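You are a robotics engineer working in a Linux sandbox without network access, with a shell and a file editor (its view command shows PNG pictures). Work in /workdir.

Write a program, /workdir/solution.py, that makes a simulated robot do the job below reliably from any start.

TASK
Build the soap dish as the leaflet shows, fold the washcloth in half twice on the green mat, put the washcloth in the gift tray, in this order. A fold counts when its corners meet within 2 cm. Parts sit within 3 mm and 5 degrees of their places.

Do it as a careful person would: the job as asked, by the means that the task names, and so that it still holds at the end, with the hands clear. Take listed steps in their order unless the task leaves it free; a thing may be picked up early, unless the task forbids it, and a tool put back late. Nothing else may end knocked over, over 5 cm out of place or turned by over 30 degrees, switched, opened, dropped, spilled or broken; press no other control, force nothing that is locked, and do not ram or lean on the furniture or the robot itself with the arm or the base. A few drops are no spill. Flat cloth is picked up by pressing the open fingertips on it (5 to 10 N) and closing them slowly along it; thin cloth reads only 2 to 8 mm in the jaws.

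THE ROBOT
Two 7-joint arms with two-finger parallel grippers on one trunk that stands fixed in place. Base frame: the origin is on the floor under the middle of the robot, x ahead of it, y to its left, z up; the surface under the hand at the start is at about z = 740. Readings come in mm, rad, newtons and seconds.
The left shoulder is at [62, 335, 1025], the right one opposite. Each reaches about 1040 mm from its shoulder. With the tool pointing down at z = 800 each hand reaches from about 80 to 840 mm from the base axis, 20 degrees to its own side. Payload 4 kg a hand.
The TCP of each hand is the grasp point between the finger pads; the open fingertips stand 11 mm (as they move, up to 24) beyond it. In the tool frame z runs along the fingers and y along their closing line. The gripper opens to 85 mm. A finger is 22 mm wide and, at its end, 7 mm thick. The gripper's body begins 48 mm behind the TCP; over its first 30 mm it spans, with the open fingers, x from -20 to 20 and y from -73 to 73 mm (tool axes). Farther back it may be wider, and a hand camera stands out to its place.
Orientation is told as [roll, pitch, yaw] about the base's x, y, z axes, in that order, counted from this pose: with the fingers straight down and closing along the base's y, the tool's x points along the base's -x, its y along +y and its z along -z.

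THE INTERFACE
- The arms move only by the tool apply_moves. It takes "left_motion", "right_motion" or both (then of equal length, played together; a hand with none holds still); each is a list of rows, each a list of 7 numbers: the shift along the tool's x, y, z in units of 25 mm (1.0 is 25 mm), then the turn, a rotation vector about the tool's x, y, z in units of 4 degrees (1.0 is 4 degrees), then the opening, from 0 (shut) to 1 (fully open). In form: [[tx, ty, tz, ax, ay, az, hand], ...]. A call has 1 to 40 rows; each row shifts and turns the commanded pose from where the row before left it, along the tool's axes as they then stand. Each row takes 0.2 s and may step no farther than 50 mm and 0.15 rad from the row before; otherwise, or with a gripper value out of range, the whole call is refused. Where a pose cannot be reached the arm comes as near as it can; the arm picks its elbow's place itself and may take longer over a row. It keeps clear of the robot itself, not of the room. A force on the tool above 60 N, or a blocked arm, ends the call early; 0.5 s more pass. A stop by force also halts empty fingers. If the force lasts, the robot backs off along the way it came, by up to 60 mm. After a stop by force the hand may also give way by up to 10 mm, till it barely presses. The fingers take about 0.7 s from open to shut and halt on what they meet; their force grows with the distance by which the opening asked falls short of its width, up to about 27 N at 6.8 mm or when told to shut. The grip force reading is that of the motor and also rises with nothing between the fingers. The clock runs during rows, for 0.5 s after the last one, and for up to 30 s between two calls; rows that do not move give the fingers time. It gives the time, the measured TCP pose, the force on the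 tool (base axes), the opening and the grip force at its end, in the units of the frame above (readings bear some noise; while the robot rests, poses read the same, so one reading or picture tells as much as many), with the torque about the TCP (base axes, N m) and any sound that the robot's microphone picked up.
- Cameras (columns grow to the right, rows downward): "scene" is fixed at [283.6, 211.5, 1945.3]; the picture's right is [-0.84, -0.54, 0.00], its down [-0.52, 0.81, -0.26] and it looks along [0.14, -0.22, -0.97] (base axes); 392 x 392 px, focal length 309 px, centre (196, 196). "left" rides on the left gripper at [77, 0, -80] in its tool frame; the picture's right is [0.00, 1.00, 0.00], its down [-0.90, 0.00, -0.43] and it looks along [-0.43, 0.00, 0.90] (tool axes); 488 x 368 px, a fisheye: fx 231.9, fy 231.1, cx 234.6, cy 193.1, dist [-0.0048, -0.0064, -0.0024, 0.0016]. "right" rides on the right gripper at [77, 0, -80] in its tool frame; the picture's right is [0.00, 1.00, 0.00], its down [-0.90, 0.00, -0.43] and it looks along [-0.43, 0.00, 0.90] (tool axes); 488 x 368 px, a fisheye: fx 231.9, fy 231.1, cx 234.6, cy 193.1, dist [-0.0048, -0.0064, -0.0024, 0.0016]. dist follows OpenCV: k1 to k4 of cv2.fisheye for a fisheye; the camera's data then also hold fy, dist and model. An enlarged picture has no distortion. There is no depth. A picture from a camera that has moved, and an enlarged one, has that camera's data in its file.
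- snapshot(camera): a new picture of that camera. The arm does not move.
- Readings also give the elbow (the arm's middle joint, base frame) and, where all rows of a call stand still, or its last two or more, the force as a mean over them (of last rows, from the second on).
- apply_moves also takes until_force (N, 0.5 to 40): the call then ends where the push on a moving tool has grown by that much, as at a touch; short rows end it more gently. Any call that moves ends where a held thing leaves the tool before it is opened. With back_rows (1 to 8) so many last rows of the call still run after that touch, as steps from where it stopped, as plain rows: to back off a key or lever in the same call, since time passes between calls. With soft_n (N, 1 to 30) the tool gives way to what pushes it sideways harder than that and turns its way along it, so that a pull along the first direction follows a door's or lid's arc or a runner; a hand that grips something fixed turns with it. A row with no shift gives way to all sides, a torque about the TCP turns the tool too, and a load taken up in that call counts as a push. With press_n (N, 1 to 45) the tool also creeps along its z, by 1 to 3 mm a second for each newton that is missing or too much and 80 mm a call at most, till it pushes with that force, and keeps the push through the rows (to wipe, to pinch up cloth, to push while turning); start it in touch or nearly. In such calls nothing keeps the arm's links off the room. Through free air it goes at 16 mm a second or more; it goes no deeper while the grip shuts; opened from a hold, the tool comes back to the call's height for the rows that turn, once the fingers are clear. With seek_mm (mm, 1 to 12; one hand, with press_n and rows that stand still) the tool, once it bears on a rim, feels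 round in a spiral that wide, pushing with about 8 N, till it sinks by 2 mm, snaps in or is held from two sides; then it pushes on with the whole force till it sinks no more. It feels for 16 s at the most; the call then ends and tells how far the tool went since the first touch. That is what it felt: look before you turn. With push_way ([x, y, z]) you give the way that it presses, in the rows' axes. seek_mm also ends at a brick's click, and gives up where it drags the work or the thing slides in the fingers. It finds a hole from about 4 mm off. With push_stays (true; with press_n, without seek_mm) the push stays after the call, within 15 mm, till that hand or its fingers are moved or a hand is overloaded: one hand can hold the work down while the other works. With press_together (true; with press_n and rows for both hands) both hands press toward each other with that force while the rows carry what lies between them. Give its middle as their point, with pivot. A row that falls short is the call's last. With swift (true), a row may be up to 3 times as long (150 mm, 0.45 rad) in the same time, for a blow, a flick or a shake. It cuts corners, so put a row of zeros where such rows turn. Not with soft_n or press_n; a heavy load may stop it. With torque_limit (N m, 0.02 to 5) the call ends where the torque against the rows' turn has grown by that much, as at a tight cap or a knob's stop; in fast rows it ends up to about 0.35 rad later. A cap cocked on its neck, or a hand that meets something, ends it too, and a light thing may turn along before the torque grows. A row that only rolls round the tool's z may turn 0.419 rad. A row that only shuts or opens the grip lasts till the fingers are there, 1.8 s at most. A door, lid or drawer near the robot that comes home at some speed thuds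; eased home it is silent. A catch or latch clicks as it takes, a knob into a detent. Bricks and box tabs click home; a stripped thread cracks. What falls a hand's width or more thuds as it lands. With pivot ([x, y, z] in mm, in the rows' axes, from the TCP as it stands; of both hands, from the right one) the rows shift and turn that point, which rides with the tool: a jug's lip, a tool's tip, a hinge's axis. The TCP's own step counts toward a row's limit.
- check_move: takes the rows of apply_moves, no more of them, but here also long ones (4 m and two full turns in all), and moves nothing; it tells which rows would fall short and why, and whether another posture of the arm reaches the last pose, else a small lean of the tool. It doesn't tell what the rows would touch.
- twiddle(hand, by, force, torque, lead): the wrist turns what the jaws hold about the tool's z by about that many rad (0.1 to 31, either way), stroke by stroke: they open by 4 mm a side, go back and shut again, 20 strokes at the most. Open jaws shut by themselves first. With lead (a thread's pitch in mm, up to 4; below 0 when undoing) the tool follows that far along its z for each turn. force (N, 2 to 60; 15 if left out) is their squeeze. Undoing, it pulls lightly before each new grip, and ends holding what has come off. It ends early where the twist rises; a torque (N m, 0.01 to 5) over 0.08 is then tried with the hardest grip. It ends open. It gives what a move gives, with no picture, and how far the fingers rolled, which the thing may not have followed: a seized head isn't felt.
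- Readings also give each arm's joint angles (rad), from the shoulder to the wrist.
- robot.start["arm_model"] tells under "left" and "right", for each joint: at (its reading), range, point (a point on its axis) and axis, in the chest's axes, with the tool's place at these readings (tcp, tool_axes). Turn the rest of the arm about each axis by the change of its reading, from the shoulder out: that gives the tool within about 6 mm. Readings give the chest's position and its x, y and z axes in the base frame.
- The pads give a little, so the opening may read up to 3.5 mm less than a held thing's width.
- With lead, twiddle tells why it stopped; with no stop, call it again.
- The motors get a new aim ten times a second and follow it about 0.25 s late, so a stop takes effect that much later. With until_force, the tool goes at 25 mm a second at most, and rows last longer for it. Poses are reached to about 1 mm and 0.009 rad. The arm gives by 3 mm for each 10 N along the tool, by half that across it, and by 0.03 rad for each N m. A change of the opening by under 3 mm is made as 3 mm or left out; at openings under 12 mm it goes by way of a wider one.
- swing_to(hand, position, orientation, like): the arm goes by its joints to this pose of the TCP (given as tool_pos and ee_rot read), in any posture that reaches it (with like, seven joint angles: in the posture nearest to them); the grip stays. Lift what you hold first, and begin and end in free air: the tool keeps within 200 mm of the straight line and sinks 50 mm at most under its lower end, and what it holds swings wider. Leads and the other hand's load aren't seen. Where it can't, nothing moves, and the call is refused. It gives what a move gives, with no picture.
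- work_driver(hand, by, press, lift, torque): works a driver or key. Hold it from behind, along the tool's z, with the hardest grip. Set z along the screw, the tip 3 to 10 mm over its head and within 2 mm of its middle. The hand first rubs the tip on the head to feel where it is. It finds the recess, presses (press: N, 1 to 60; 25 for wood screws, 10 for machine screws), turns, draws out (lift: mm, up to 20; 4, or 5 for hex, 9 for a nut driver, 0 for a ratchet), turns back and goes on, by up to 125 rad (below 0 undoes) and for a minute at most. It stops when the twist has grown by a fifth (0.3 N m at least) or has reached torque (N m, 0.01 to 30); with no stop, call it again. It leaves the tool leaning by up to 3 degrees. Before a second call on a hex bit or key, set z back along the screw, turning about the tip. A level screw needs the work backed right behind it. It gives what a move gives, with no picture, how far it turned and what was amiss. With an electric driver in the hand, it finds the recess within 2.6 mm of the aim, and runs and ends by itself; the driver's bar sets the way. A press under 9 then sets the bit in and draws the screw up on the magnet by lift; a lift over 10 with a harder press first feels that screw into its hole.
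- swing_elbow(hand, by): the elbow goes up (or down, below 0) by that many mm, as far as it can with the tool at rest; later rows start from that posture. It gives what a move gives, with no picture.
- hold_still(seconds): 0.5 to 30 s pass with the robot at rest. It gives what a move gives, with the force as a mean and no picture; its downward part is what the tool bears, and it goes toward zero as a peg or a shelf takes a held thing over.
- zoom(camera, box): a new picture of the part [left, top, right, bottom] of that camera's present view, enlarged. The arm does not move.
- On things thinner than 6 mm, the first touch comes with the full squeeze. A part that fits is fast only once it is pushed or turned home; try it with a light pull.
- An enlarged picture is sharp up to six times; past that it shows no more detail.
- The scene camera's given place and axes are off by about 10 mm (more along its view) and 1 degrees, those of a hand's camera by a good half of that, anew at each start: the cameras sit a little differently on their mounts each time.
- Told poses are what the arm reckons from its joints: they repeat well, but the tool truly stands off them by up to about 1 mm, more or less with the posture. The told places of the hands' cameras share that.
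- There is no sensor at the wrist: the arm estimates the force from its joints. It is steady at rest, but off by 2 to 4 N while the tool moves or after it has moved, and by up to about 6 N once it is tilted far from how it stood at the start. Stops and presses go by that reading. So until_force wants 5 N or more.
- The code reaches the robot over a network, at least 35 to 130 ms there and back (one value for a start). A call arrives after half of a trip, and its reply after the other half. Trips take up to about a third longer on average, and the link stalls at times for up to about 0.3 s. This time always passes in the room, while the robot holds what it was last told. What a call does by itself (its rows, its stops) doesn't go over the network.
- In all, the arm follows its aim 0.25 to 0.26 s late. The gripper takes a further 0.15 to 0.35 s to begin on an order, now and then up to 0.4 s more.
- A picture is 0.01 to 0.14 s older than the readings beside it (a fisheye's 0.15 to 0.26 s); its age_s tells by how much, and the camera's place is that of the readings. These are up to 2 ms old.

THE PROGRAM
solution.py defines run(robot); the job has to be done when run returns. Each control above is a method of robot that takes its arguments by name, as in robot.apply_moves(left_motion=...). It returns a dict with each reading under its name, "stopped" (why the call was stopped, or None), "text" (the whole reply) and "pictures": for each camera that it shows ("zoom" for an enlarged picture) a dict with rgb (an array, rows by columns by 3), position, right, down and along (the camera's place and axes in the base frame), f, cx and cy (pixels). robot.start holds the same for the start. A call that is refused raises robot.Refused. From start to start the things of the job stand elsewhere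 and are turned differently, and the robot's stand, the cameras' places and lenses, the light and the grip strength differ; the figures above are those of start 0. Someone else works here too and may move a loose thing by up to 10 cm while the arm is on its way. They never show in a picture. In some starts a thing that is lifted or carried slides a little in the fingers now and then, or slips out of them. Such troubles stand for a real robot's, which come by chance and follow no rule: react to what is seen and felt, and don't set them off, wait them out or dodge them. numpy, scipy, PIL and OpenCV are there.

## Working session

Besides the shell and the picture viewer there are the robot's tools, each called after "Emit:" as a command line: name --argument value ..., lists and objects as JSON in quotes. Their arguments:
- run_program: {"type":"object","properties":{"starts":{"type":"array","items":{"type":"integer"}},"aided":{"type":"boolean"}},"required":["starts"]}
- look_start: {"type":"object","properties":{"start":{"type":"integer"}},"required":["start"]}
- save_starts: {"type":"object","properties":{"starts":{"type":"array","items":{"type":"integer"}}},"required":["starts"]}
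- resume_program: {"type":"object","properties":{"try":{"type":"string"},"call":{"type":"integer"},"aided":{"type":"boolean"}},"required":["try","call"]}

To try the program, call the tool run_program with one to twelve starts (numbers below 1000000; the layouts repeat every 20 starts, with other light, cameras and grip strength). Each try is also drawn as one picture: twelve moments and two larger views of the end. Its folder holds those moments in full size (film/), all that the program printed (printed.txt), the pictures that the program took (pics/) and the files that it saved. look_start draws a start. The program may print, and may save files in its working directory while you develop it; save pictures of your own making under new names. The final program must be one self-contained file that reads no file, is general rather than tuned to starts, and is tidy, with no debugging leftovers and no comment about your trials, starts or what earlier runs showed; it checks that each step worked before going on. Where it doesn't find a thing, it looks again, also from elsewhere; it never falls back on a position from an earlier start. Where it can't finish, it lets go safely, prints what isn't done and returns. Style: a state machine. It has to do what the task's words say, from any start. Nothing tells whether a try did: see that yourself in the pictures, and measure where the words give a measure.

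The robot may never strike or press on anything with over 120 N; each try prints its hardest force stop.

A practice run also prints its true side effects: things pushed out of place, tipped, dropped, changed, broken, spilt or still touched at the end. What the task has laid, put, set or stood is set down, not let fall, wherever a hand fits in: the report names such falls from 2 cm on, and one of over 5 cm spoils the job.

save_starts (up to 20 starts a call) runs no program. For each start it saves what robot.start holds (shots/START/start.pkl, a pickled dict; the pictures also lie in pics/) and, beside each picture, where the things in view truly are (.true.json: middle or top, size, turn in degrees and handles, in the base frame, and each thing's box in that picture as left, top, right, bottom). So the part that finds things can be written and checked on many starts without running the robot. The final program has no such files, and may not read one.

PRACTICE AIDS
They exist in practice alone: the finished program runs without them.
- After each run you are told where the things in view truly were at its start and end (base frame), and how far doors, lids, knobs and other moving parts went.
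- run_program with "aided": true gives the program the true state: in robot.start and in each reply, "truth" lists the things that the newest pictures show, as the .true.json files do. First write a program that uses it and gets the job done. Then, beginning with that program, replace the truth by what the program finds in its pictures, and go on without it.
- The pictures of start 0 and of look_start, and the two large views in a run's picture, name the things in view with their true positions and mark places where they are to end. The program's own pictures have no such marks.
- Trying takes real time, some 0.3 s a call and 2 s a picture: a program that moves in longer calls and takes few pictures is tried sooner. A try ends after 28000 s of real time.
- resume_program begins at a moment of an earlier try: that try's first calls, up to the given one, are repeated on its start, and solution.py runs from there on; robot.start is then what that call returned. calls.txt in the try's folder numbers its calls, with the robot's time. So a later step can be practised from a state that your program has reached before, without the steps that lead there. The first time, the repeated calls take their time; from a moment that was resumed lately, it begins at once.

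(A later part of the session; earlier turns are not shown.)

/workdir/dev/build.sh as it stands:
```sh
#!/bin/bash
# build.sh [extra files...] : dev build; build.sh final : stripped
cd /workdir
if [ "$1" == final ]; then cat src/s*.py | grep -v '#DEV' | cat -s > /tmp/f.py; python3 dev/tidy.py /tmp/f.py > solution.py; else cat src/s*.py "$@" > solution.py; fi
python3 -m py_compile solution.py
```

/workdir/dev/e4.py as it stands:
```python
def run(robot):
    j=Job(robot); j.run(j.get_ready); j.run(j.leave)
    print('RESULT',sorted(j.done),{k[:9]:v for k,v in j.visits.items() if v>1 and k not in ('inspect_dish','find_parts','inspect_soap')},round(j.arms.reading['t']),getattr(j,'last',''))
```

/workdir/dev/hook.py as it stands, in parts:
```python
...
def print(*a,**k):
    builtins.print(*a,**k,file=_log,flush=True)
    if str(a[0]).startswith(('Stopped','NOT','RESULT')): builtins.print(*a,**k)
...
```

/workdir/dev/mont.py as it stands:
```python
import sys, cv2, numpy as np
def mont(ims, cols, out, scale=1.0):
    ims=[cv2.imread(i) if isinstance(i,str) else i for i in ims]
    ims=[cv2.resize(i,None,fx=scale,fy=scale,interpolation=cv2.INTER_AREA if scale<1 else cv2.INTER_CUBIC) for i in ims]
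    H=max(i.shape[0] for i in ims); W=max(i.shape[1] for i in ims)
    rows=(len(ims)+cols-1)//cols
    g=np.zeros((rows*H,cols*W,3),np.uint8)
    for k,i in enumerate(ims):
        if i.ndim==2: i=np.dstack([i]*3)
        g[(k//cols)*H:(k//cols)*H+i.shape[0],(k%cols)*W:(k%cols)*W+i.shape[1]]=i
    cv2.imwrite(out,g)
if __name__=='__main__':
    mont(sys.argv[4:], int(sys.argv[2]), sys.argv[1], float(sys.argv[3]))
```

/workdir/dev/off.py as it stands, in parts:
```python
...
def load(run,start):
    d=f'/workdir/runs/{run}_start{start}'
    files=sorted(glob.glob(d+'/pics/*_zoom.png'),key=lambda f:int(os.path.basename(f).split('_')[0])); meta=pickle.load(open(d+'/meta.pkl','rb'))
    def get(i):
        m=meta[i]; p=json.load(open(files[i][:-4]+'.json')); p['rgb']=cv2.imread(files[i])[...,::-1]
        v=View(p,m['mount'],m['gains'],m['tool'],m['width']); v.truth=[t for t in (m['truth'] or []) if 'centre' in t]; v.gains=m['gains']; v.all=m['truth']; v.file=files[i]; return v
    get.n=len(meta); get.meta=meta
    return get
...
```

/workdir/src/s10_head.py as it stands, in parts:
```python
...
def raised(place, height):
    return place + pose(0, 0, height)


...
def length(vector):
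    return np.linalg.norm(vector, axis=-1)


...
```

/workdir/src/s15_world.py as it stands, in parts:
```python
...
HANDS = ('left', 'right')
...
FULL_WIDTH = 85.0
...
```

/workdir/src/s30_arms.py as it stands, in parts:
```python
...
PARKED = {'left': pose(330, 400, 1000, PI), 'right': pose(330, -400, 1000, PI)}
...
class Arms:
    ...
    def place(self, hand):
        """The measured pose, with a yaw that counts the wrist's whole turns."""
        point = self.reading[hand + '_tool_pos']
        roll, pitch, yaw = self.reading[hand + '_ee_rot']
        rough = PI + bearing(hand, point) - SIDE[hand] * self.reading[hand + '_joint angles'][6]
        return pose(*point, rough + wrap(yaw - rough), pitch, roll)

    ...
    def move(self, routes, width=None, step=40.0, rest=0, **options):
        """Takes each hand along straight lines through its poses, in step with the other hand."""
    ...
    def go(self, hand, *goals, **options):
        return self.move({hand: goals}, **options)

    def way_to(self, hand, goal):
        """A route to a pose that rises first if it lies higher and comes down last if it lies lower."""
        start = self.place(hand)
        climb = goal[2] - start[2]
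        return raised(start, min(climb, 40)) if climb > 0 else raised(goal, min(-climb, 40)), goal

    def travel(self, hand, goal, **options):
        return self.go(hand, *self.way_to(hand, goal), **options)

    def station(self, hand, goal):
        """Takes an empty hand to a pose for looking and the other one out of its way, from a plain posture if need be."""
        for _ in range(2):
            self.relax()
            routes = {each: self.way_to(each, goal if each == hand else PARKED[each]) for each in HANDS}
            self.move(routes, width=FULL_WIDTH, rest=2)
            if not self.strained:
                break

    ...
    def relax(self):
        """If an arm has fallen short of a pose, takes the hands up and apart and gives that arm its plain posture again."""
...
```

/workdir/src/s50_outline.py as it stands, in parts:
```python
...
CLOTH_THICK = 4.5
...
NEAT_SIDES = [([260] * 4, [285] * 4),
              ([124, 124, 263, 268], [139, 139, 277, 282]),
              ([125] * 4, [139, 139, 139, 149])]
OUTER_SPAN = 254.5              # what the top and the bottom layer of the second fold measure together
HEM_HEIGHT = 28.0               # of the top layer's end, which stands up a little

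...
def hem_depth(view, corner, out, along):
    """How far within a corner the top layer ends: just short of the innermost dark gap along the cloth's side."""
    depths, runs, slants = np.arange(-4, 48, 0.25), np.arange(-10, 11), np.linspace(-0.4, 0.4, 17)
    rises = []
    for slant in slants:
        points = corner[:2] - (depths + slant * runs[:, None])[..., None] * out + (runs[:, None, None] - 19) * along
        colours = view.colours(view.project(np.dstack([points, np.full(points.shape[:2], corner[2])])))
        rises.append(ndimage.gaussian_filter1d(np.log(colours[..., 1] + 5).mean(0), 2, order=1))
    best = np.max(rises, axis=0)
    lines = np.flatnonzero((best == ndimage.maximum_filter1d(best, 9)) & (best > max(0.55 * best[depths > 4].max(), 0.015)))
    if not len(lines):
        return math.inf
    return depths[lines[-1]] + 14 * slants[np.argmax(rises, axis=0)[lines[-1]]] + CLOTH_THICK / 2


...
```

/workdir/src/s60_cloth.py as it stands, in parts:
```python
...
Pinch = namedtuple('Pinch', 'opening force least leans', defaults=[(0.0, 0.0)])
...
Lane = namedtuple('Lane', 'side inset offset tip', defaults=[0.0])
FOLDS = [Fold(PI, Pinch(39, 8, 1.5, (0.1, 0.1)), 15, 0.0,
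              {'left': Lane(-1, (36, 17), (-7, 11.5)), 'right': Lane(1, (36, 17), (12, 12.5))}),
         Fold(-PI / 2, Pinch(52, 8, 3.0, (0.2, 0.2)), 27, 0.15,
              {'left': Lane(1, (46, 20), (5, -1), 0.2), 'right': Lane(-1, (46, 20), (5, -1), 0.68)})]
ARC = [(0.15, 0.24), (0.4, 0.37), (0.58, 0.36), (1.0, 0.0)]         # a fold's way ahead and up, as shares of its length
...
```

```bash
cd /workdir; cat dev/off.py | head -40; bash dev/build.sh; python3 dev/hem.py 067; cat > dev/hem4.py <<'E'
import warnings; warnings.simplefilter('ignore')
import sys; sys.path.insert(0,'/workdir/dev')
from off import *
R=pickle.load(open('/tmp/hem.pkl','rb'))
for r in R:
    c,h,_,f=r['corners']; d=(c-r['C'][:,:2])@r['out']; s=(c-r['C'][:,:2])@r['along']
    e=hem_depth(r['v'],r['pt'],r['out'],r['along'])
    print(r['run'],r['st'],'T' if r['pt'][2]>HEM_HEIGHT+742 else 'M','S%.0f'%r['S'],'est %.1f'%e,'depths',d.round(),'side',s.round(),'L %.1f far %.1f'%(length(c-f),length(h-_)),'span %.1f'%(2*length(c-f)-d[0]-d[3]),'z',(r['C'][:,2]-740))
E
python3 dev/hem4.py
```

```text
import glob,pickle,json,sys,os
sys.path.insert(0,'/workdir/dev')
from mont import mont
exec(''.join(open(f).read() for f in sorted(glob.glob('/workdir/src/s*.py'))))
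np.set_printoptions(precision=2,suppress=True,linewidth=200)
def overlay(view,items,k=2):
    im=cv2.resize(view.rgb[...,::-1].clip(0,255).astype(np.uint8),None,fx=k,fy=k,interpolation=cv2.INTER_CUBIC)
    for shape,place in items:
        p,_=shape.outline(view,place)
        for u in view.project(placed(p,place)): cv2.circle(im,(int((u[0]*k+(k-1)/2)*8),int((u[1]*k+(k-1)/2)*8)),8,(0,255,255),-1,cv2.LINE_AA,3)
    return im
def load(run,start):
    d=f'/workdir/runs/{run}_start{start}'
    files=sorted(glob.glob(d+'/pics/*_zoom.png'),key=lambda f:int(os.path.basename(f).split('_')[0])); meta=pickle.load(open(d+'/meta.pkl','rb'))
    def get(i):
        m=meta[i]; p=json.load(open(files[i][:-4]+'.json')); p['rgb']=cv2.imread(files[i])[...,::-1]
        v=View(p,m['mount'],m['gains'],m['tool'],m['width']); v.truth=[t for t in (m['truth'] or []) if 'centre' in t]; v.gains=m['gains']; v.all=m['truth']; v.file=files[i]; return v
    get.n=len(meta); get.meta=meta
    return get
def dbg(v,shape,f,k=2,reach=1.2,im=None):
    if im is None: im=cv2.resize(v.rgb[...,::-1].clip(0,255).astype(np.uint8),None,fx=k,fy=k,interpolation=cv2.INTER_CUBIC)
    r=shape.edges(v,f,reach)
    if r is None: return im
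    p,o,e,w,found=r
    for u,ee,ok in zip(v.project(placed(p,f)),e,found):
        cv2.circle(im,(int(u[0]*k),int(u[1]*k)),2,(0,255,255) if ok else (255,0,0),-1)
        if ok: cv2.circle(im,(int(ee[0]*k),int(ee[1]*k)),1,(0,0,255),-1)
    return im
def true_frame(v):
    fr=[t for t in v.truth if 'frame' in t['name']][0]; return pose(*fr['centre'][:2],MAT,math.radians(fr['yaw']))
def cloth_views(run,start):
    """(folds attempted, shown, view, outline, true corners) for each find_cloth"""
    g=load(run,start); last=None; out=[]
    for l in open(f'/workdir/runs/{run}_start{start}/log.txt'):
        if '[view' in l: last=int(l.split()[1][:-1])
        if l.startswith('    cloth '):
            w=l.split(); k=int(w[1]); mid=np.array([float(x) for x in l[l.index('[')+1:l.index(']')].split()])
            out.append((k,w[2],last,mid))
    def get(i):
        k,sh,n,mid=out[i]; v=g(n); tr=[t for t in v.all if t['name']=='gift tray']
15
067 160 M S15 est 15.2 depths [14.  3.  1. 15.] side [ 0. -2.  4.  7.] L 141.0 far 130.2 span 253.0 z [ 5. 10. 19. 23.]
067 161 M S13 est 15.8 depths [14.  2.  2. 15.] side [1. 1. 3. 3.] L 140.9 far 134.4 span 253.0 z [ 3.  9. 17. 26.]
067 162 M S17 est 15.7 depths [15.  8. -1. 16.] side [3. 4. 4. 3.] L 143.1 far 133.9 span 254.5 z [ 3.  9. 15. 22.]
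067 163 M S9 est 9.2 depths [9. 0. 0. 8.] side [ 1.  1.  3. -0.] L 137.4 far 133.6 span 257.3 z [ 3.  8. 14. 23.]
067 165 M S16 est 12.9 depths [18. 11.  2. 15.] side [ 1. -2.  0.  1.] L 142.8 far 135.0 span 252.5 z [ 3. 10. 18. 23.]
067 166 M S16 est 10.7 depths [17.  9.  1. 11.] side [ 1. -1.  3.  2.] L 141.2 far 133.4 span 254.3 z [ 3.  9. 12. 24.]
067 167 M S17 est 19.6 depths [15.  7.  1. 18.] side [ 2. -1.  7.  5.] L 143.1 far 133.9 span 253.9 z [ 3.  9. 21. 32.]
067 168 M S16 est 16.9 depths [17.  6.  3. 19.] side [ 1. -1.  2. -0.] L 143.8 far 135.0 span 252.4 z [ 5. 11. 21. 22.]
067 169 M S27 est 10.2 depths [25. 18. -2. 12.] side [ 2. -2.  7.  2.] L 142.2 far 134.3 span 247.8 z [ 3.  8. 10. 19.]
067 169 M S27 est 10.5 depths [25. 18. -2. 12.] side [ 1. -2.  7.  1.] L 143.3 far 134.6 span 249.6 z [ 3.  8. 10. 19.]
067 171 M S15 est 17.1 depths [15.  7.  2. 17.] side [ 1. -0.  2.  2.] L 143.2 far 134.3 span 254.4 z [ 3.  9. 17. 22.]
067 171 M S16 est 17.6 depths [15.  8.  2. 18.] side [ 1. -0.  2.  2.] L 143.5 far 133.6 span 253.4 z [ 3.  9. 16. 22.]
067 172 M S15 est 10.2 depths [13. -1. -0. 11.] side [-2.  0.  4.  6.] L 139.8 far 129.0 span 255.7 z [ 4.  9. 20. 24.]
067 172 T S29 est 4.6 depths [29.  3.  1.  6.] side [16.  6.  6.  3.] L 145.8 far 134.9 span 256.3 z [ 8.  9. 18. 24.]
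067 176 M S15 est 17.4 depths [10.  6.  4. 18.] side [ 0. -1.  5.  3.] L 141.7 far 134.5 span 255.2 z [ 3. 11. 19. 29.]
```

```bash
cd /workdir; python3 - <<'E'
import re
def sub(f,a,b):
    s=open(f).read(); assert s.count(a)==1,(f,a,s.count(a)); open(f,'w').write(s.replace(a,b))
o='src/s50_outline.py'; c='src/s60_cloth.py'; a='src/s30_arms.py'
sub(o,"OUTER_SPAN = 254.5 ","OUTER_SPAN = 253.5 ")
sub(o,"HEM_HEIGHT = 28.0               # of the top layer's end, which stands up a little","HEM_HEIGHT = 22.0               # of the top layer's end")
sub(o," + 14 * slants[np.argmax(rises, axis=0)[lines[-1]]] + CLOTH_THICK / 2"," + 14 * slants[np.argmax(rises, axis=0)[lines[-1]]]")
sub(o,"how_far" if False else "How far within a corner the top layer ends: just short of the innermost dark gap along the cloth's side.","How far within a corner the top layer ends: at the innermost dark gap along the cloth's side.")
sub(o,"[139, 139, 277, 282]","[139, 139, 278, 284]")
sub(c,"(-7, 11.5)), 'right': Lane(1, (36, 17), (12, 12.5))","(-7, 13.5)), 'right': Lane(1, (36, 17), (12, 14.5))")
sub(c,"Pinch(52, 8, 3.0, (0.2, 0.2)), 27","Pinch(65, 8, 3.0, (0.16, 0.16)), 27")
sub(c,"{'left': Lane(1, (46, 20), (5, -1), 0.2), 'right': Lane(-1, (46, 20), (5, -1), 0.68)}","{'left': Lane(1, (59, 20), (6, 1), 0.2), 'right': Lane(-1, (59, 20), (6, 1), 0.68)}")
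sub(a,'''        """Takes an empty hand to a pose for looking and the other one out of its way, from a plain posture if need be."""
        for _ in range(2):
            self.relax()
            routes = {each: self.way_to(each, goal if each == hand else PARKED[each]) for each in HANDS}
            self.move(routes, width=FULL_WIDTH, rest=2)
''','''        """Parks the other hand and takes this one to a pose for looking, from a plain posture if need be."""
        other = HANDS[hand == 'left']
        for _ in range(2):
            self.relax()
            if length(self.place(other) - PARKED[other]) > 5:
                self.travel(other, PARKED[other], width=FULL_WIDTH)
            self.travel(hand, goal, width=FULL_WIDTH, rest=2)
''')
sub(a,'''    def way_to(self, hand, goal):
        """A route to a pose that rises first if it lies higher and comes down last if it lies lower."""
        start = self.place(hand)
        climb = goal[2] - start[2]
        return raised(start, min(climb, 40)) if climb > 0 else raised(goal, min(-climb, 40)), goal

    def travel(self, hand, goal, **options):
        return self.go(hand, *self.way_to(hand, goal), **options)
''','''    def travel(self, hand, goal, **options):
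        """Goes to a pose, rising first if it lies higher and coming down last if it lies lower."""
        start = self.place(hand)
        climb = goal[2] - start[2]
        via = raised(start, min(climb, 40)) if climb > 0 else raised(goal, min(-climb, 40))
        return self.go(hand, via, goal, **options)
''')
E
grep -n "way_to" src/*; python3 dev/hem.py 067; python3 dev/hem4.py | cut -c1-70
```

```text
15
067 160 M S15 est 15.5 depths [14.  3.  1. 15.] side [ 0. -2.  4.  7.]
067 161 M S13 est 15.8 depths [14.  2.  2. 15.] side [1. 1. 3. 3.] L 1
067 162 M S17 est 15.7 depths [15.  8. -1. 16.] side [3. 4. 4. 3.] L 1
067 163 M S9 est 9.2 depths [9. 0. 0. 8.] side [ 1.  1.  3. -0.] L 137
067 165 M S16 est 12.9 depths [18. 11.  2. 15.] side [ 1. -2.  0.  1.]
067 166 M S16 est 10.4 depths [17.  9.  1. 11.] side [ 1. -1.  3.  2.]
067 167 M S17 est 19.3 depths [15.  7.  1. 18.] side [ 2. -1.  7.  5.]
067 168 M S16 est 17.1 depths [17.  6.  3. 19.] side [ 1. -1.  2. -0.]
067 169 M S27 est 10.2 depths [25. 18. -2. 12.] side [ 2. -2.  7.  2.]
067 169 M S27 est 10.5 depths [25. 18. -2. 12.] side [ 1. -2.  7.  1.]
067 171 M S15 est 17.1 depths [15.  7.  2. 17.] side [ 1. -0.  2.  2.]
067 171 M S16 est 17.6 depths [15.  8.  2. 18.] side [ 1. -0.  2.  2.]
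067 172 M S15 est 10.2 depths [13. -1. -0. 11.] side [-2.  0.  4.  6.]
067 172 T S29 est 4.3 depths [29.  3.  1.  6.] side [16.  6.  6.  3.] 
067 176 M S15 est 17.6 depths [10.  6.  4. 18.] side [ 0. -1.  5.  3.]
```

```bash
cd /workdir; bash dev/build.sh dev/hook.py dev/e4.py
```

```text
(no output)
```

Emit:
run_program --starts '[180,181,182,184,185,187,189,190,193,194,197,199]' --aided true

```text
start 180: the program ran to its end; ended at 2373 s after 1057 calls; force stops 0; side effects: none; picture: runs/068_start180/film.png
truly, at the start (base frame, mm): soap dish frame middle [432.0, -258.0, 748.0], turned -102.0 degrees; wooden slat middle [583.0, -214.0, 754.0], turned -177.0 degrees; wooden slat middle [585.0, -252.0, 754.0], turned -177.0 degrees; wooden slat middle [587.0, -290.0, 754.0], turned -177.0 degrees; wooden slat middle [589.0, -328.0, 754.0], turned -177.0 degrees; wooden slat middle [591.0, -366.0, 754.0], turned -177.0 degrees; wooden slat middle [592.0, -404.0, 754.0], turned -177.0 degrees; violet soap bar middle [681.0, -305.0, 757.0], turned -87.0 degrees; washcloth middle [547.0, 248.0, 758.0], its own corners [[599.0, 202.0, 743.0], [500.0, 245.0, 743.0], [451.0, 346.0, 752.0], [683.0, 275.0, 745.0]], 44% lying open; green mat top [734.0, -80.0, 740.0], turned 90.0 degrees; gift tray top [634.0, -307.0, 745.0], turned -87.0 degrees; gift tray middle [634.0, -307.0, 752.0], turned -87.0 degrees
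truly, at the end (base frame, mm): soap dish frame middle [432.0, -258.0, 748.0], turned -102.0 degrees; wooden slat middle [419.0, -321.0, 759.0], turned 168.0 degrees; wooden slat middle [424.0, -295.0, 759.0], turned 168.0 degrees; wooden slat middle [430.0, -270.0, 759.0], turned 167.0 degrees; wooden slat middle [446.0, -194.0, 759.0], turned 168.0 degrees; wooden slat middle [440.0, -219.0, 759.0], turned 167.0 degrees; wooden slat middle [435.0, -244.0, 759.0], turned 168.0 degrees; violet soap bar middle [433.0, -257.0, 780.0], turned -102.0 degrees; washcloth middle [650.0, -275.0, 757.0], its own corners [[593.0, -321.0, 748.0], [594.0, -338.0, 775.0], [594.0, -342.0, 757.0], [596.0, -339.0, 752.0]], 27% lying open; green mat top [734.0, -80.0, 740.0], turned 90.0 degrees; gift tray top [634.0, -307.0, 745.0], turned -87.0 degrees; gift tray middle [634.0, -307.0, 752.0], turned -87.0 degrees
Stopped: too many tries at find cloth
RESULT ['dish', 'folds'] {'survey': 3, 'pick_part': 8, 'set_slat': 6, 'plan_work': 3, 'find_clot': 71, 'open_out': 42, 'fold': 12, 'check_cor': 11, 'shake_out': 29, 'check_tra': 6, 'pack': 6} 2373  |[-1 12 -9] [  3  10 -12] |spread 23/19 |[ -7  11 -16] [ -2  11 -13 |spread 24/21 |spread 22/21 |[ -5  12 -13] [  0 -10   8 |spread 26/21 |[  2  15 -19] [ -7  14 -18 |spread 26/16 |spread 27/18 |[11 19 -5] [ -9  16 -18] |spread 30/19 |spread 30/19 |spread 30/22 |[ -4  15 -13] [  8  16 -11 |spread 30/16 |spread 30/16

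start 181: the program ran to its end; ended at 425 s after 258 calls; force stops 0; side effects: none; picture: runs/068_start181/film.png
truly, at the start (base frame, mm): soap dish frame middle [333.0, -227.0, 748.0], turned -94.0 degrees; wooden slat middle [530.0, -198.0, 754.0], turned 168.0 degrees; wooden slat middle [522.0, -235.0, 754.0], turned 168.0 degrees; wooden slat middle [515.0, -272.0, 754.0], turned 168.0 degrees; wooden slat middle [507.0, -309.0, 754.0], turned 168.0 degrees; wooden slat middle [499.0, -347.0, 754.0], turned 168.0 degrees; wooden slat middle [492.0, -384.0, 754.0], turned 168.0 degrees; violet soap bar middle [602.0, -309.0, 757.0], turned -102.0 degrees; washcloth middle [467.0, 223.0, 758.0], its own corners [[523.0, 182.0, 743.0], [420.0, 212.0, 743.0], [359.0, 307.0, 748.0], [596.0, 271.0, 744.0]], 44% lying open; green mat top [634.0, -80.0, 740.0], turned 90.0 degrees; gift tray top [556.0, -300.0, 745.0], turned -102.0 degrees; gift tray middle [556.0, -300.0, 752.0], turned -102.0 degrees; wing nut middle [561.0, -650.0, 758.0], turned 180.0 degrees; short wall middle [709.0, -650.0, 773.0], turned 180.0 degrees; leaflet middle [845.0, -6.0, 873.0], turned -86.0 degrees; wing nut middle [561.0, -700.0, 758.0], turned 180.0 degrees
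truly, at the end (base frame, mm): soap dish frame middle [334.0, -227.0, 748.0], turned -95.0 degrees; wooden slat middle [337.0, -188.0, 759.0], turned 176.0 degrees; wooden slat middle [339.0, -162.0, 759.0], turned 175.0 degrees; wooden slat middle [335.0, -214.0, 759.0], turned 176.0 degrees; wooden slat middle [331.0, -266.0, 759.0], turned 175.0 degrees; wooden slat middle [329.0, -292.0, 759.0], turned 175.0 degrees; wooden slat middle [332.0, -240.0, 759.0], turned 175.0 degrees; violet soap bar middle [333.0, -227.0, 780.0], turned -95.0 degrees; washcloth middle [577.0, -272.0, 757.0], its own corners [[508.0, -309.0, 748.0], [507.0, -320.0, 766.0], [510.0, -325.0, 754.0], [511.0, -323.0, 748.0]], 27% lying open; green mat top [634.0, -80.0, 740.0], turned 90.0 degrees; gift tray top [556.0, -300.0, 745.0], turned -102.0 degrees; gift tray middle [556.0, -300.0, 752.0], turned -102.0 degrees; wing nut middle [561.0, -650.0, 758.0], turned 180.0 degrees
Stopped: the washcloth was not found
RESULT ['dish'] {'pick_part': 8, 'set_slat': 6, 'set_soap': 2, 'find_clot': 6, 'open_out': 2, 'fold': 2} 425  |[  1  12 -11] [  4  13 -13 |spread 18/13

start 182: the program ran to its end; ended at 1096 s after 504 calls; force stops 0; side effects: none; picture: runs/068_start182/film.png
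truly, at the start (base frame, mm): soap dish frame middle [411.0, -317.0, 748.0], turned -86.0 degrees; wooden slat middle [729.0, -369.0, 754.0], turned 88.0 degrees; wooden slat middle [691.0, -368.0, 754.0], turned 88.0 degrees; wooden slat middle [653.0, -366.0, 754.0], turned 88.0 degrees; wooden slat middle [615.0, -365.0, 754.0], turned 88.0 degrees; wooden slat middle [577.0, -364.0, 754.0], turned 88.0 degrees; wooden slat middle [539.0, -363.0, 754.0], turned 88.0 degrees; violet soap bar middle [631.0, -459.0, 757.0], turned 178.0 degrees; washcloth middle [625.0, 111.0, 760.0], its own corners [[663.0, 51.0, 743.0], [581.0, 118.0, 743.0], [564.0, 231.0, 749.0], [749.0, 118.0, 745.0]], 41% lying open; green mat top [734.0, -180.0, 740.0], turned 90.0 degrees; gift tray top [632.0, -412.0, 745.0], turned 178.0 degrees; gift tray middle [632.0, -412.0, 752.0], turned 178.0 degrees
truly, at the end (base frame, mm): soap dish frame middle [411.0, -317.0, 748.0], turned -86.0 degrees; wooden slat middle [416.0, -382.0, 759.0], turned -176.0 degrees; wooden slat middle [408.0, -278.0, 759.0], turned -175.0 degrees; wooden slat middle [414.0, -356.0, 759.0], turned -176.0 degrees; wooden slat middle [412.0, -330.0, 759.0], turned -176.0 degrees; wooden slat middle [410.0, -304.0, 759.0], turned -176.0 degrees; wooden slat middle [406.0, -252.0, 759.0], turned -176.0 degrees; violet soap bar middle [412.0, -318.0, 780.0], turned 94.0 degrees; washcloth middle [666.0, -397.0, 757.0], its own corners [[602.0, -443.0, 748.0], [602.0, -449.0, 772.0], [605.0, -458.0, 765.0], [604.0, -457.0, 757.0]], 27% lying open; green mat top [734.0, -180.0, 740.0], turned 90.0 degrees; gift tray top [632.0, -412.0, 745.0], turned 178.0 degrees; gift tray middle [632.0, -412.0, 752.0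], turned 178.0 degrees
RESULT ['dish', 'folds', 'tray'] {'survey': 2, 'pick_part': 9, 'set_slat': 7, 'put_aside': 3, 'plan_work': 2, 'find_clot': 23, 'open_out': 9, 'fold': 7, 'check_cor': 4, 'shake_out': 5, 'check_tra': 3, 'pack': 2} 1096  |[ 1 11 -9] [  4  11 -14] |spread 24/18 |[-4 14 -7] [ -4  11 -13] |[-4 14 -7] [ -4  11 -13] |spread 29/19 |spread 30/25 |[ -3   4 -20] [-2 14 -4] |spread 25/12 |spread 25/15

start 184: the program ran to its end; ended at 1437 s after 665 calls; force stops 1, the hardest at 60 N; side effects: none; picture: runs/068_start184/film.png
truly, at the start (base frame, mm): soap dish frame middle [507.0, -84.0, 748.0], turned -89.0 degrees; wooden slat middle [628.0, -110.0, 754.0], turned 180.0 degrees; wooden slat middle [628.0, -148.0, 754.0], turned 180.0 degrees; wooden slat middle [628.0, -186.0, 754.0], turned 180.0 degrees; wooden slat middle [628.0, -224.0, 754.0], turned 180.0 degrees; wooden slat middle [628.0, -262.0, 754.0], turned 180.0 degrees; wooden slat middle [628.0, -300.0, 754.0], turned 180.0 degrees; violet soap bar middle [721.0, -205.0, 757.0], turned -90.0 degrees; washcloth middle [626.0, 342.0, 759.0], its own corners [[645.0, 273.0, 743.0], [563.0, 369.0, 744.0], [590.0, 465.0, 743.0], [735.0, 295.0, 744.0]], 37% lying open; green mat top [784.0, 20.0, 740.0], turned 90.0 degrees; gift tray top [674.0, -205.0, 745.0], turned -90.0 degrees; gift tray middle [674.0, -205.0, 752.0], turned -90.0 degrees
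truly, at the end (base frame, mm): soap dish frame middle [507.0, -84.0, 748.0], turned -89.0 degrees; wooden slat middle [506.0, -45.0, 759.0], turned -179.0 degrees; wooden slat middle [508.0, -149.0, 759.0], turned -179.0 degrees; wooden slat middle [507.0, -97.0, 759.0], turned -179.0 degrees; wooden slat middle [507.0, -123.0, 759.0], turned -179.0 degrees; wooden slat middle [506.0, -19.0, 759.0], turned -180.0 degrees; wooden slat middle [507.0, -71.0, 759.0], turned -179.0 degrees; violet soap bar middle [506.0, -83.0, 780.0], turned -90.0 degrees; washcloth middle [697.0, -169.0, 759.0], its own corners [[641.0, -229.0, 757.0], [627.0, -228.0, 771.0], [638.0, -220.0, 748.0], [650.0, -235.0, 749.0]], 27% lying open; green mat top [784.0, 20.0, 740.0], turned 90.0 degrees; gift tray top [674.0, -205.0, 745.0], turned -90.0 degrees
RESULT ['dish', 'folds', 'tray'] {'survey': 2, 'pick_part': 7, 'set_slat': 7, 'plan_work': 2, 'find_clot': 40, 'open_out': 23, 'fold': 8, 'check_cor': 8, 'check_tra': 5, 'pack': 4, 'shake_out': 12} 1437  |[ -7   9 -12] [  3  11 -13 |spread 23/14 |spread 23/14 |spread 24/14 |[  1  13 -15] [-4 16 -9] |spread 26/21 |[  5 -11  14] [ -3  14 -17 |spread 23/18 |spread 25/20 |[ 16 -12  18] [-12   2  -9 |spread 24/17 |spread 33/24

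start 185: the program ran to its end; ended at 1156 s after 511 calls; force stops 0; side effects: none; picture: runs/068_start185/film.png
truly, at the start (base frame, mm): soap dish frame middle [434.0, -139.0, 748.0], turned -86.0 degrees; wooden slat middle [681.0, -355.0, 754.0], turned -11.0 degrees; wooden slat middle [688.0, -318.0, 754.0], turned -11.0 degrees; wooden slat middle [695.0, -281.0, 754.0], turned -11.0 degrees; wooden slat middle [702.0, -243.0, 754.0], turned -11.0 degrees; wooden slat middle [709.0, -206.0, 754.0], turned -11.0 degrees; wooden slat middle [717.0, -169.0, 754.0], turned -11.0 degrees; violet soap bar middle [608.0, -245.0, 757.0], turned 79.0 degrees; washcloth middle [510.0, 292.0, 759.0], its own corners [[559.0, 238.0, 743.0], [463.0, 286.0, 743.0], [424.0, 389.0, 750.0], [633.0, 325.0, 745.0]], 43% lying open; green mat top [734.0, -30.0, 740.0], turned 90.0 degrees; gift tray top [654.0, -253.0, 745.0], turned 79.0 degrees; gift tray middle [654.0, -253.0, 752.0], turned 79.0 degrees
truly, at the end (base frame, mm): soap dish frame middle [434.0, -142.0, 748.0], turned -85.0 degrees; wooden slat middle [437.0, -181.0, 759.0], turned 4.0 degrees; wooden slat middle [435.0, -155.0, 759.0], turned 5.0 degrees; wooden slat middle [431.0, -104.0, 759.0], turned 5.0 degrees; wooden slat middle [429.0, -77.0, 759.0], turned 5.0 degrees; wooden slat middle [433.0, -130.0, 759.0], turned 5.0 degrees; wooden slat middle [439.0, -207.0, 759.0], turned 5.0 degrees; violet soap bar middle [434.0, -142.0, 780.0], turned 94.0 degrees; washcloth middle [675.0, -228.0, 757.0], its own corners [[601.0, -265.0, 773.0], [606.0, -258.0, 748.0], [601.0, -277.0, 749.0], [600.0, -274.0, 761.0]], 27% lying open; green mat top [734.0, -30.0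, 740.0], turned 90.0 degrees; gift tray top [654.0, -253.0, 745.0], turned 79.0 degrees; gift tray middle [654.0, -253.0, 752.0], turned 79.0 degrees
RESULT ['dish', 'folds', 'tray'] {'pick_part': 7, 'set_slat': 6, 'find_clot': 26, 'open_out': 10, 'fold': 8, 'check_cor': 7, 'shake_out': 5, 'check_tra': 4, 'pack': 3} 1156  |[ -1   6 -18] [  3  10 -14 |spread 25/17 |[ -4 -14   6] [  7 -11  17 |spread 28/15 |spread 27/17 |[  4 -15  12] [ -6 -16  11 |spread 24/16 |spread 26/19 |[  6  17 -15] [ -2  15 -13 |spread 27/21 |spread 27/20

start 187: the program ran to its end; ended at 804 s after 409 calls; force stops 0; side effects: none; picture: runs/068_start187/film.png
truly, at the start (base frame, mm): soap dish frame middle [381.0, -215.0, 748.0], turned 58.0 degrees; wooden slat middle [647.0, -299.0, 754.0], turned -4.0 degrees; wooden slat middle [650.0, -261.0, 754.0], turned -4.0 degrees; wooden slat middle [653.0, -223.0, 754.0], turned -4.0 degrees; wooden slat middle [656.0, -186.0, 754.0], turned -4.0 degrees; wooden slat middle [659.0, -148.0, 754.0], turned -4.0 degrees; wooden slat middle [661.0, -110.0, 754.0], turned -4.0 degrees; violet soap bar middle [562.0, -198.0, 757.0], turned 86.0 degrees; washcloth middle [552.0, 328.0, 760.0], its own corners [[601.0, 277.0, 743.0], [507.0, 330.0, 743.0], [472.0, 438.0, 748.0], [681.0, 342.0, 745.0]], 41% lying open; green mat top [684.0, 20.0, 740.0], turned 90.0 degrees; gift tray top [609.0, -201.0, 745.0], turned 86.0 degrees; gift tray middle [609.0, -201.0, 752.0], turned 86.0 degrees; leaflet middle [896.0, 50.0, 873.0], turned -93.0 degrees
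truly, at the end (base frame, mm): soap dish frame middle [380.0, -216.0, 748.0], turned 58.0 degrees; wooden slat middle [359.0, -250.0, 759.0], turned -32.0 degrees; wooden slat middle [372.0, -227.0, 759.0], turned -32.0 degrees; wooden slat middle [414.0, -161.0, 759.0], turned -32.0 degrees; wooden slat middle [400.0, -184.0, 759.0], turned -32.0 degrees; wooden slat middle [386.0, -206.0, 759.0], turned -32.0 degrees; wooden slat middle [345.0, -272.0, 759.0], turned -32.0 degrees; violet soap bar middle [379.0, -216.0, 780.0], turned 58.0 degrees; washcloth middle [629.0, -169.0, 757.0], its own corners [[568.0, -218.0, 748.0], [573.0, -233.0, 748.0], [570.0, -234.0, 759.0], [562.0, -224.0, 771.0]], 26% lying open; green mat top [684.0, 20.0, 740.0], turned 90.0 degrees; gift tray top [609.0, -201.0, 745.0], turned 86.0 degrees; wing nut middle [611.0, -550.0, 758.0], turned 180.0 degrees; wing nut middle [611.0, -600.0, 758.0], turned 180.0 degrees; gift tray middle [609.0, -201.0, 752.0], turned 86.0 degrees; wing nut middle [611.0, -650.0, 758.0], turned 180.0 degrees
RESULT ['dish', 'folds', 'tray'] {'pick_part': 8, 'set_slat': 6, 'set_soap': 2, 'find_clot': 18, 'open_out': 10, 'fold': 4, 'check_cor': 4, 'check_tra': 3, 'pack': 2, 'shake_out': 3} 804  |[ 1 12 -7] [  6  11 -14] |spread 22/17 |spread 23/15 |[ -9  11 -18] [  3 -12  13 |spread 27/15 |spread 27/16

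start 189: the program ran to its end; ended at 1537 s after 715 calls; force stops 0; side effects: none; picture: runs/068_start189/film.png
truly, at the start (base frame, mm): soap dish frame middle [384.0, -295.0, 748.0], turned -105.0 degrees; wooden slat middle [542.0, -210.0, 754.0], turned -179.0 degrees; wooden slat middle [542.0, -248.0, 754.0], turned -179.0 degrees; wooden slat middle [543.0, -286.0, 754.0], turned -179.0 degrees; wooden slat middle [544.0, -324.0, 754.0], turned -179.0 degrees; wooden slat middle [544.0, -362.0, 754.0], turned -179.0 degrees; wooden slat middle [545.0, -400.0, 754.0], turned -179.0 degrees; violet soap bar middle [636.0, -304.0, 757.0], turned -89.0 degrees; washcloth middle [515.0, 217.0, 761.0], its own corners [[556.0, 159.0, 743.0], [473.0, 228.0, 743.0], [458.0, 340.0, 750.0], [638.0, 212.0, 745.0]], 40% lying open; green mat top [684.0, -80.0, 740.0], turned 90.0 degrees; gift tray top [589.0, -304.0, 745.0], turned -89.0 degrees; gift tray middle [589.0, -304.0, 752.0], turned -89.0 degrees; leaflet middle [831.0, -76.0, 873.0], turned -93.0 degrees
truly, at the end (base frame, mm): soap dish frame middle [384.0, -291.0, 748.0], turned -106.0 degrees; wooden slat middle [388.0, -279.0, 759.0], turned 164.0 degrees; wooden slat middle [373.0, -329.0, 759.0], turned 164.0 degrees; wooden slat middle [365.0, -354.0, 759.0], turned 164.0 degrees; wooden slat middle [380.0, -303.0, 759.0], turned 164.0 degrees; wooden slat middle [395.0, -254.0, 759.0], turned 164.0 degrees; wooden slat middle [402.0, -229.0, 759.0], turned 164.0 degrees; violet soap bar middle [385.0, -290.0, 780.0], turned -106.0 degrees; washcloth middle [607.0, -270.0, 757.0], its own corners [[549.0, -335.0, 754.0], [550.0, -337.0, 760.0], [549.0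, -328.0, 770.0], [547.0, -320.0, 748.0]], 27% lying open; green mat top [684.0, -80.0, 740.0], turned 90.0 degrees; gift tray top [589.0, -305.0, 745.0], turned -89.0 degrees; gift tray middle [589.0, -305.0, 752.0], turned -89.0 degrees; wing nut middle [611.0, -650.0, 758.0], turned -180.0 degrees
RESULT ['dish', 'folds', 'tray'] {'pick_part': 8, 'set_slat': 9, 'find_clot': 39, 'open_out': 19, 'fold': 10, 'check_cor': 7, 'check_tra': 4, 'pack': 3, 'shake_out': 13} 1537  |[-1  9 -8] [  2  12 -14] |spread 17/14 |spread 19/15 |[ -4 -14   6] [  6 -11  19 |spread 43/43 |[ -1 -11  14] [ -7 -11  12 |spread 32/18 |spread 33/22 |[ 2 -9 10] [  6 -10  18] |spread 25/22 |[  4 -12  17] [ -6 -15   6 |spread 25/15 |spread 23/17

start 190: the program ran to its end; ended at 406 s after 250 calls; force stops 0; side effects: none; picture: runs/068_start190/film.png
truly, at the start (base frame, mm): soap dish frame middle [537.0, -375.0, 748.0], turned -96.0 degrees; wooden slat middle [673.0, -272.0, 754.0], turned -175.0 degrees; wooden slat middle [676.0, -309.0, 754.0], turned -175.0 degrees; wooden slat middle [680.0, -347.0, 754.0], turned -175.0 degrees; wooden slat middle [683.0, -385.0, 754.0], turned -175.0 degrees; wooden slat middle [686.0, -423.0, 754.0], turned -175.0 degrees; wooden slat middle [689.0, -461.0, 754.0], turned -175.0 degrees; violet soap bar middle [774.0, -358.0, 757.0], turned -85.0 degrees; washcloth middle [702.0, 209.0, 760.0], its own corners [[723.0, 136.0, 743.0], [650.0, 234.0, 743.0], [668.0, 335.0, 743.0], [809.0, 149.0, 744.0]], 40% lying open; green mat top [834.0, -130.0, 740.0], turned 90.0 degrees; gift tray top [727.0, -362.0, 745.0], turned -85.0 degrees; gift tray middle [727.0, -362.0, 752.0], turned -85.0 degrees
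truly, at the end (base frame, mm): soap dish frame middle [538.0, -374.0, 748.0], turned -96.0 degrees; wooden slat middle [542.0, -335.0, 759.0], turned 174.0 degrees; wooden slat middle [534.0, -413.0, 759.0], turned 174.0 degrees; wooden slat middle [531.0, -438.0, 759.0], turned 174.0 degrees; wooden slat middle [537.0, -387.0, 759.0], turned 174.0 degrees; wooden slat middle [545.0, -309.0, 759.0], turned 174.0 degrees; wooden slat middle [539.0, -361.0, 759.0], turned 174.0 degrees; violet soap bar middle [537.0, -372.0, 780.0], turned -96.0 degrees; washcloth middle [741.0, -329.0, 757.0], its own corners [[690.0, -386.0, 748.0], [685.0, -394.0, 766.0], [696.0, -398.0, 756.0], [696.0, -397.0, 750.0]], 26% lying open; green mat top [834.0, -130.0, 740.0], turned 90.0 degrees; gift tray top [727.0, -362.0, 745.0], turned -85.0 degrees
RESULT ['dish', 'folds', 'tray'] {'pick_part': 9, 'set_slat': 6, 'set_soap': 2, 'find_clot': 6, 'open_out': 2, 'fold': 2, 'check_cor': 2, 'check_tra': 2} 406  |[ -6  10 -15] [  3  14 -10 |spread 20/12 |spread 20/13

start 193: the program ran to its end; ended at 1357 s after 641 calls; force stops 0; side effects: none; picture: runs/068_start193/film.png
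truly, at the start (base frame, mm): soap dish frame middle [374.0, -292.0, 748.0], turned -117.0 degrees; wooden slat middle [528.0, -210.0, 754.0], turned -180.0 degrees; wooden slat middle [528.0, -248.0, 754.0], turned -180.0 degrees; wooden slat middle [528.0, -286.0, 754.0], turned -180.0 degrees; wooden slat middle [528.0, -324.0, 754.0], turned -180.0 degrees; wooden slat middle [528.0, -362.0, 754.0], turned -180.0 degrees; wooden slat middle [528.0, -400.0, 754.0], turned -180.0 degrees; violet soap bar middle [621.0, -305.0, 757.0], turned -90.0 degrees; washcloth middle [547.0, 229.0, 761.0], its own corners [[601.0, 184.0, 743.0], [501.0, 229.0, 743.0], [453.0, 320.0, 750.0], [668.0, 263.0, 745.0]], 39% lying open; green mat top [684.0, -80.0, 740.0], turned 90.0 degrees; gift tray top [574.0, -305.0, 745.0], turned -90.0 degrees; gift tray middle [574.0, -305.0, 752.0], turned -90.0 degrees
truly, at the end (base frame, mm): soap dish frame middle [375.0, -290.0, 748.0], turned -118.0 degrees; wooden slat middle [370.0, -302.0, 759.0], turned 152.0 degrees; wooden slat middle [405.0, -233.0, 759.0], turned 153.0 degrees; wooden slat middle [345.0, -348.0, 759.0], turned 152.0 degrees; wooden slat middle [357.0, -324.0, 759.0], turned 153.0 degrees; wooden slat middle [394.0, -255.0, 759.0], turned 152.0 degrees; wooden slat middle [382.0, -279.0, 759.0], turned 152.0 degrees; violet soap bar middle [376.0, -289.0, 780.0], turned -118.0 degrees; washcloth middle [590.0, -274.0, 757.0], its own corners [[531.0, -340.0, 761.0], [535.0, -342.0, 756.0], [521.0, -333.0, 748.0], [532.0, -329.0, 773.0]], 28% lying open; green mat top [684.0, -80.0, 740.0], turned 90.0 degrees; gift tray top [574.0, -305.0, 745.0], turned -90.0 degrees; gift tray middle [574.0, -305.0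, 752.0], turned -90.0 degrees; wing nut middle [611.0, -650.0, 758.0], turned -180.0 degrees
RESULT ['dish', 'folds', 'tray'] {'survey': 3, 'pick_part': 7, 'set_slat': 6, 'plan_work': 3, 'find_clot': 33, 'open_out': 12, 'fold': 9, 'check_cor': 6, 'check_tra': 4, 'pack': 3, 'shake_out': 9} 1357  |[ -1   7 -11] [ -4  11 -17 |spread 21/14 |spread 22/16 |[ 4 18 -5] [ -4   8 -14] |spread 121/1 |[  8 -11  16] [ -1 -14   6 |[  8 -11  16] [ -1 -14   6 |spread 26/23 |[ -7 -14   7] [  8 -11  13 |spread 30/18 |spread 30/18 |spread 28/17

start 194: the program ran to its end; ended at 935 s after 449 calls; force stops 0; side effects: none; picture: runs/068_start194/film.png
truly, at the start (base frame, mm): soap dish frame middle [377.0, -307.0, 748.0], turned 67.0 degrees; wooden slat middle [667.0, -502.0, 754.0], turned 11.0 degrees; wooden slat middle [660.0, -465.0, 754.0], turned 11.0 degrees; wooden slat middle [653.0, -427.0, 754.0], turned 11.0 degrees; wooden slat middle [646.0, -390.0, 754.0], turned 11.0 degrees; wooden slat middle [639.0, -353.0, 754.0], turned 11.0 degrees; wooden slat middle [632.0, -315.0, 754.0], turned 11.0 degrees; violet soap bar middle [558.0, -426.0, 757.0], turned 101.0 degrees; washcloth middle [492.0, 148.0, 760.0], its own corners [[525.0, 85.0, 743.0], [447.0, 159.0, 743.0], [440.0, 275.0, 748.0], [615.0, 151.0, 745.0]], 41% lying open; green mat top [684.0, -180.0, 740.0], turned 90.0 degrees; gift tray top [604.0, -417.0, 745.0], turned 101.0 degrees; gift tray middle [604.0, -417.0, 752.0], turned 101.0 degrees; wing nut middle [611.0, -750.0, 758.0], turned 180.0 degrees; wing nut middle [611.0, -800.0, 758.0], turned 180.0 degrees; short wall middle [759.0, -750.0, 773.0], turned 180.0 degrees; wing nut middle [611.0, -850.0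, 758.0], turned 180.0 degrees
truly, at the end (base frame, mm): soap dish frame middle [377.0, -306.0, 748.0], turned 67.0 degrees; wooden slat middle [393.0, -270.0, 759.0], turned -23.0 degrees; wooden slat middle [382.0, -294.0, 759.0], turned -23.0 degrees; wooden slat middle [362.0, -342.0, 759.0], turned -23.0 degrees; wooden slat middle [352.0, -366.0, 759.0], turned -24.0 degrees; wooden slat middle [373.0, -318.0, 759.0], turned -23.0 degrees; wooden slat middle [403.0, -247.0, 759.0], turned -23.0 degrees; violet soap bar middle [378.0, -305.0, 780.0], turned -113.0 degrees; washcloth middle [619.0, -382.0, 757.0], its own corners [[580.0, -454.0, 753.0], [565.0, -455.0, 768.0], [569.0, -439.0, 748.0], [575.0, -450.0, 748.0]], 27% lying open; green mat top [684.0, -180.0, 740.0], turned 90.0 degrees; gift tray top [604.0, -417.0, 745.0], turned 101.0 degrees; gift tray middle [604.0, -417.0, 752.0], turned 101.0 degrees
RESULT ['dish', 'folds', 'tray'] {'survey': 2, 'pick_part': 7, 'set_slat': 6, 'plan_work': 2, 'find_clot': 21, 'open_out': 12, 'fold': 5, 'check_cor': 4, 'shake_out': 2, 'check_tra': 3, 'pack': 2} 935  |[-1 13 -8] [  2  12 -13] |spread 27/24 |[  7  18 -12] [ -7  13 -19 |[ 10 -14  17] [ -4   7 -12 |spread 27/18 |spread 27/18 |spread 26/19

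start 197: the program ran to its end; ended at 1394 s after 655 calls; force stops 0; side effects: none; picture: runs/068_start197/film.png
truly, at the start (base frame, mm): soap dish frame middle [482.0, -249.0, 748.0], turned -85.0 degrees; wooden slat middle [645.0, -165.0, 754.0], turned 178.0 degrees; wooden slat middle [644.0, -203.0, 754.0], turned 178.0 degrees; wooden slat middle [642.0, -241.0, 754.0], turned 178.0 degrees; wooden slat middle [640.0, -279.0, 754.0], turned 178.0 degrees; wooden slat middle [639.0, -317.0, 754.0], turned 178.0 degrees; wooden slat middle [637.0, -355.0, 754.0], turned 178.0 degrees; violet soap bar middle [734.0, -263.0, 757.0], turned -92.0 degrees; washcloth middle [647.0, 306.0, 759.0], its own corners [[665.0, 233.0, 743.0], [591.0, 329.0, 743.0], [610.0, 424.0, 744.0], [752.0, 248.0, 744.0]], 37% lying open; green mat top [784.0, -30.0, 740.0], turned 90.0 degrees; gift tray top [687.0, -262.0, 745.0], turned -92.0 degrees; gift tray middle [687.0, -262.0, 752.0], turned -92.0 degrees; wing nut middle [711.0, -600.0, 758.0], turned -180.0 degrees; wing nut middle [711.0, -650.0, 758.0], turned -180.0 degrees
truly, at the end (base frame, mm): soap dish frame middle [481.0, -249.0, 748.0], turned -85.0 degrees; wooden slat middle [480.0, -236.0, 759.0], turned -175.0 degrees; wooden slat middle [485.0, -288.0, 759.0], turned -175.0 degrees; wooden slat middle [475.0, -184.0, 759.0], turned -175.0 degrees; wooden slat middle [478.0, -210.0, 759.0], turned -175.0 degrees; wooden slat middle [482.0, -262.0, 759.0], turned -175.0 degrees; wooden slat middle [487.0, -313.0, 759.0], turned -175.0 degrees; violet soap bar middle [482.0, -250.0, 780.0], turned -85.0 degrees; washcloth middle [703.0, -227.0, 757.0], its own corners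 [[645.0, -279.0, 748.0], [646.0, -288.0, 750.0], [651.0, -293.0, 755.0], [642.0, -284.0, 761.0]], 27% lying open; green mat top [784.0, -30.0, 740.0], turned 90.0 degrees; gift tray top [687.0, -262.0, 745.0], turned -92.0 degrees
RESULT ['dish', 'folds', 'tray'] {'survey': 2, 'pick_part': 8, 'set_slat': 6, 'set_soap': 2, 'plan_work': 2, 'find_clot': 39, 'open_out': 23, 'fold': 8, 'check_cor': 8, 'check_tra': 5, 'pack': 4, 'shake_out': 14} 1394  |[-2 12 -6] [  6  12 -11] |spread 17/12 |spread 19/15 |[ -4  14 -13] [ 4 -8 14] |spread 25/21 |[  1 -11  12] [-3 11 -7] |spread 23/22 |spread 23/22 |[  0   9 -15] [-4 -9  4] |spread 18/14 |spread 18/14 |spread 17/15

start 199: the program ran to its end; ended at 1392 s after 654 calls; force stops 0; side effects: none; picture: runs/068_start199/film.png
truly, at the start (base frame, mm): soap dish frame middle [478.0, -205.0, 748.0], turned 85.0 degrees; wooden slat middle [644.0, -160.0, 754.0], turned 179.0 degrees; wooden slat middle [643.0, -198.0, 754.0], turned 179.0 degrees; wooden slat middle [642.0, -236.0, 754.0], turned 179.0 degrees; wooden slat middle [642.0, -274.0, 754.0], turned 179.0 degrees; wooden slat middle [641.0, -312.0, 754.0], turned 179.0 degrees; wooden slat middle [641.0, -350.0, 754.0], turned 179.0 degrees; violet soap bar middle [735.0, -257.0, 757.0], turned -91.0 degrees; washcloth middle [668.0, 274.0, 760.0], its own corners [[707.0, 214.0, 743.0], [625.0, 283.0, 743.0], [612.0, 398.0, 751.0], [791.0, 275.0, 745.0]], 40% lying open; green mat top [784.0, -30.0, 740.0], turned 90.0 degrees; gift tray top [688.0, -256.0, 745.0], turned -91.0 degrees; gift tray middle [688.0, -256.0, 752.0], turned -91.0 degrees
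truly, at the end (base frame, mm): soap dish frame middle [477.0, -206.0, 748.0], turned 85.0 degrees; wooden slat middle [473.0, -245.0, 759.0], turned 175.0 degrees; wooden slat middle [479.0, -193.0, 759.0], turned 175.0 degrees; wooden slat middle [471.0, -271.0, 759.0], turned 175.0 degrees; wooden slat middle [476.0, -219.0, 759.0], turned 175.0 degrees; wooden slat middle [481.0, -167.0, 759.0], turned 175.0 degrees; wooden slat middle [483.0, -142.0, 759.0], turned 175.0 degrees; violet soap bar middle [477.0, -205.0, 780.0], turned -95.0 degrees; washcloth middle [706.0, -223.0, 757.0], its own corners [[643.0, -270.0, 750.0], [646.0, -279.0, 778.0], [647.0, -290.0, 758.0], [645.0, -284.0, 754.0]], 28% lying open; green mat top [784.0, -30.0, 740.0], turned 90.0 degrees; gift tray top [688.0, -256.0, 745.0], turned -91.0 degrees
RESULT ['dish', 'tray'] {'pick_part': 8, 'set_slat': 9, 'find_clot': 34, 'open_out': 20, 'fold': 8, 'check_cor': 6, 'shake_out': 5, 'check_tra': 3, 'pack': 2} 1392  |[ 0 13 -7] [  5  13 -13] |spread 23/17 |[ -3  12 -14] [ -2 -14   9 |spread 22/19 |[ 10 -11  24] [ -3  10 -12 |spread 27/18 |spread 26/20 |[  0  13 -10] [  2  13 -16 |spread 29/16 |spread 30/20
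```

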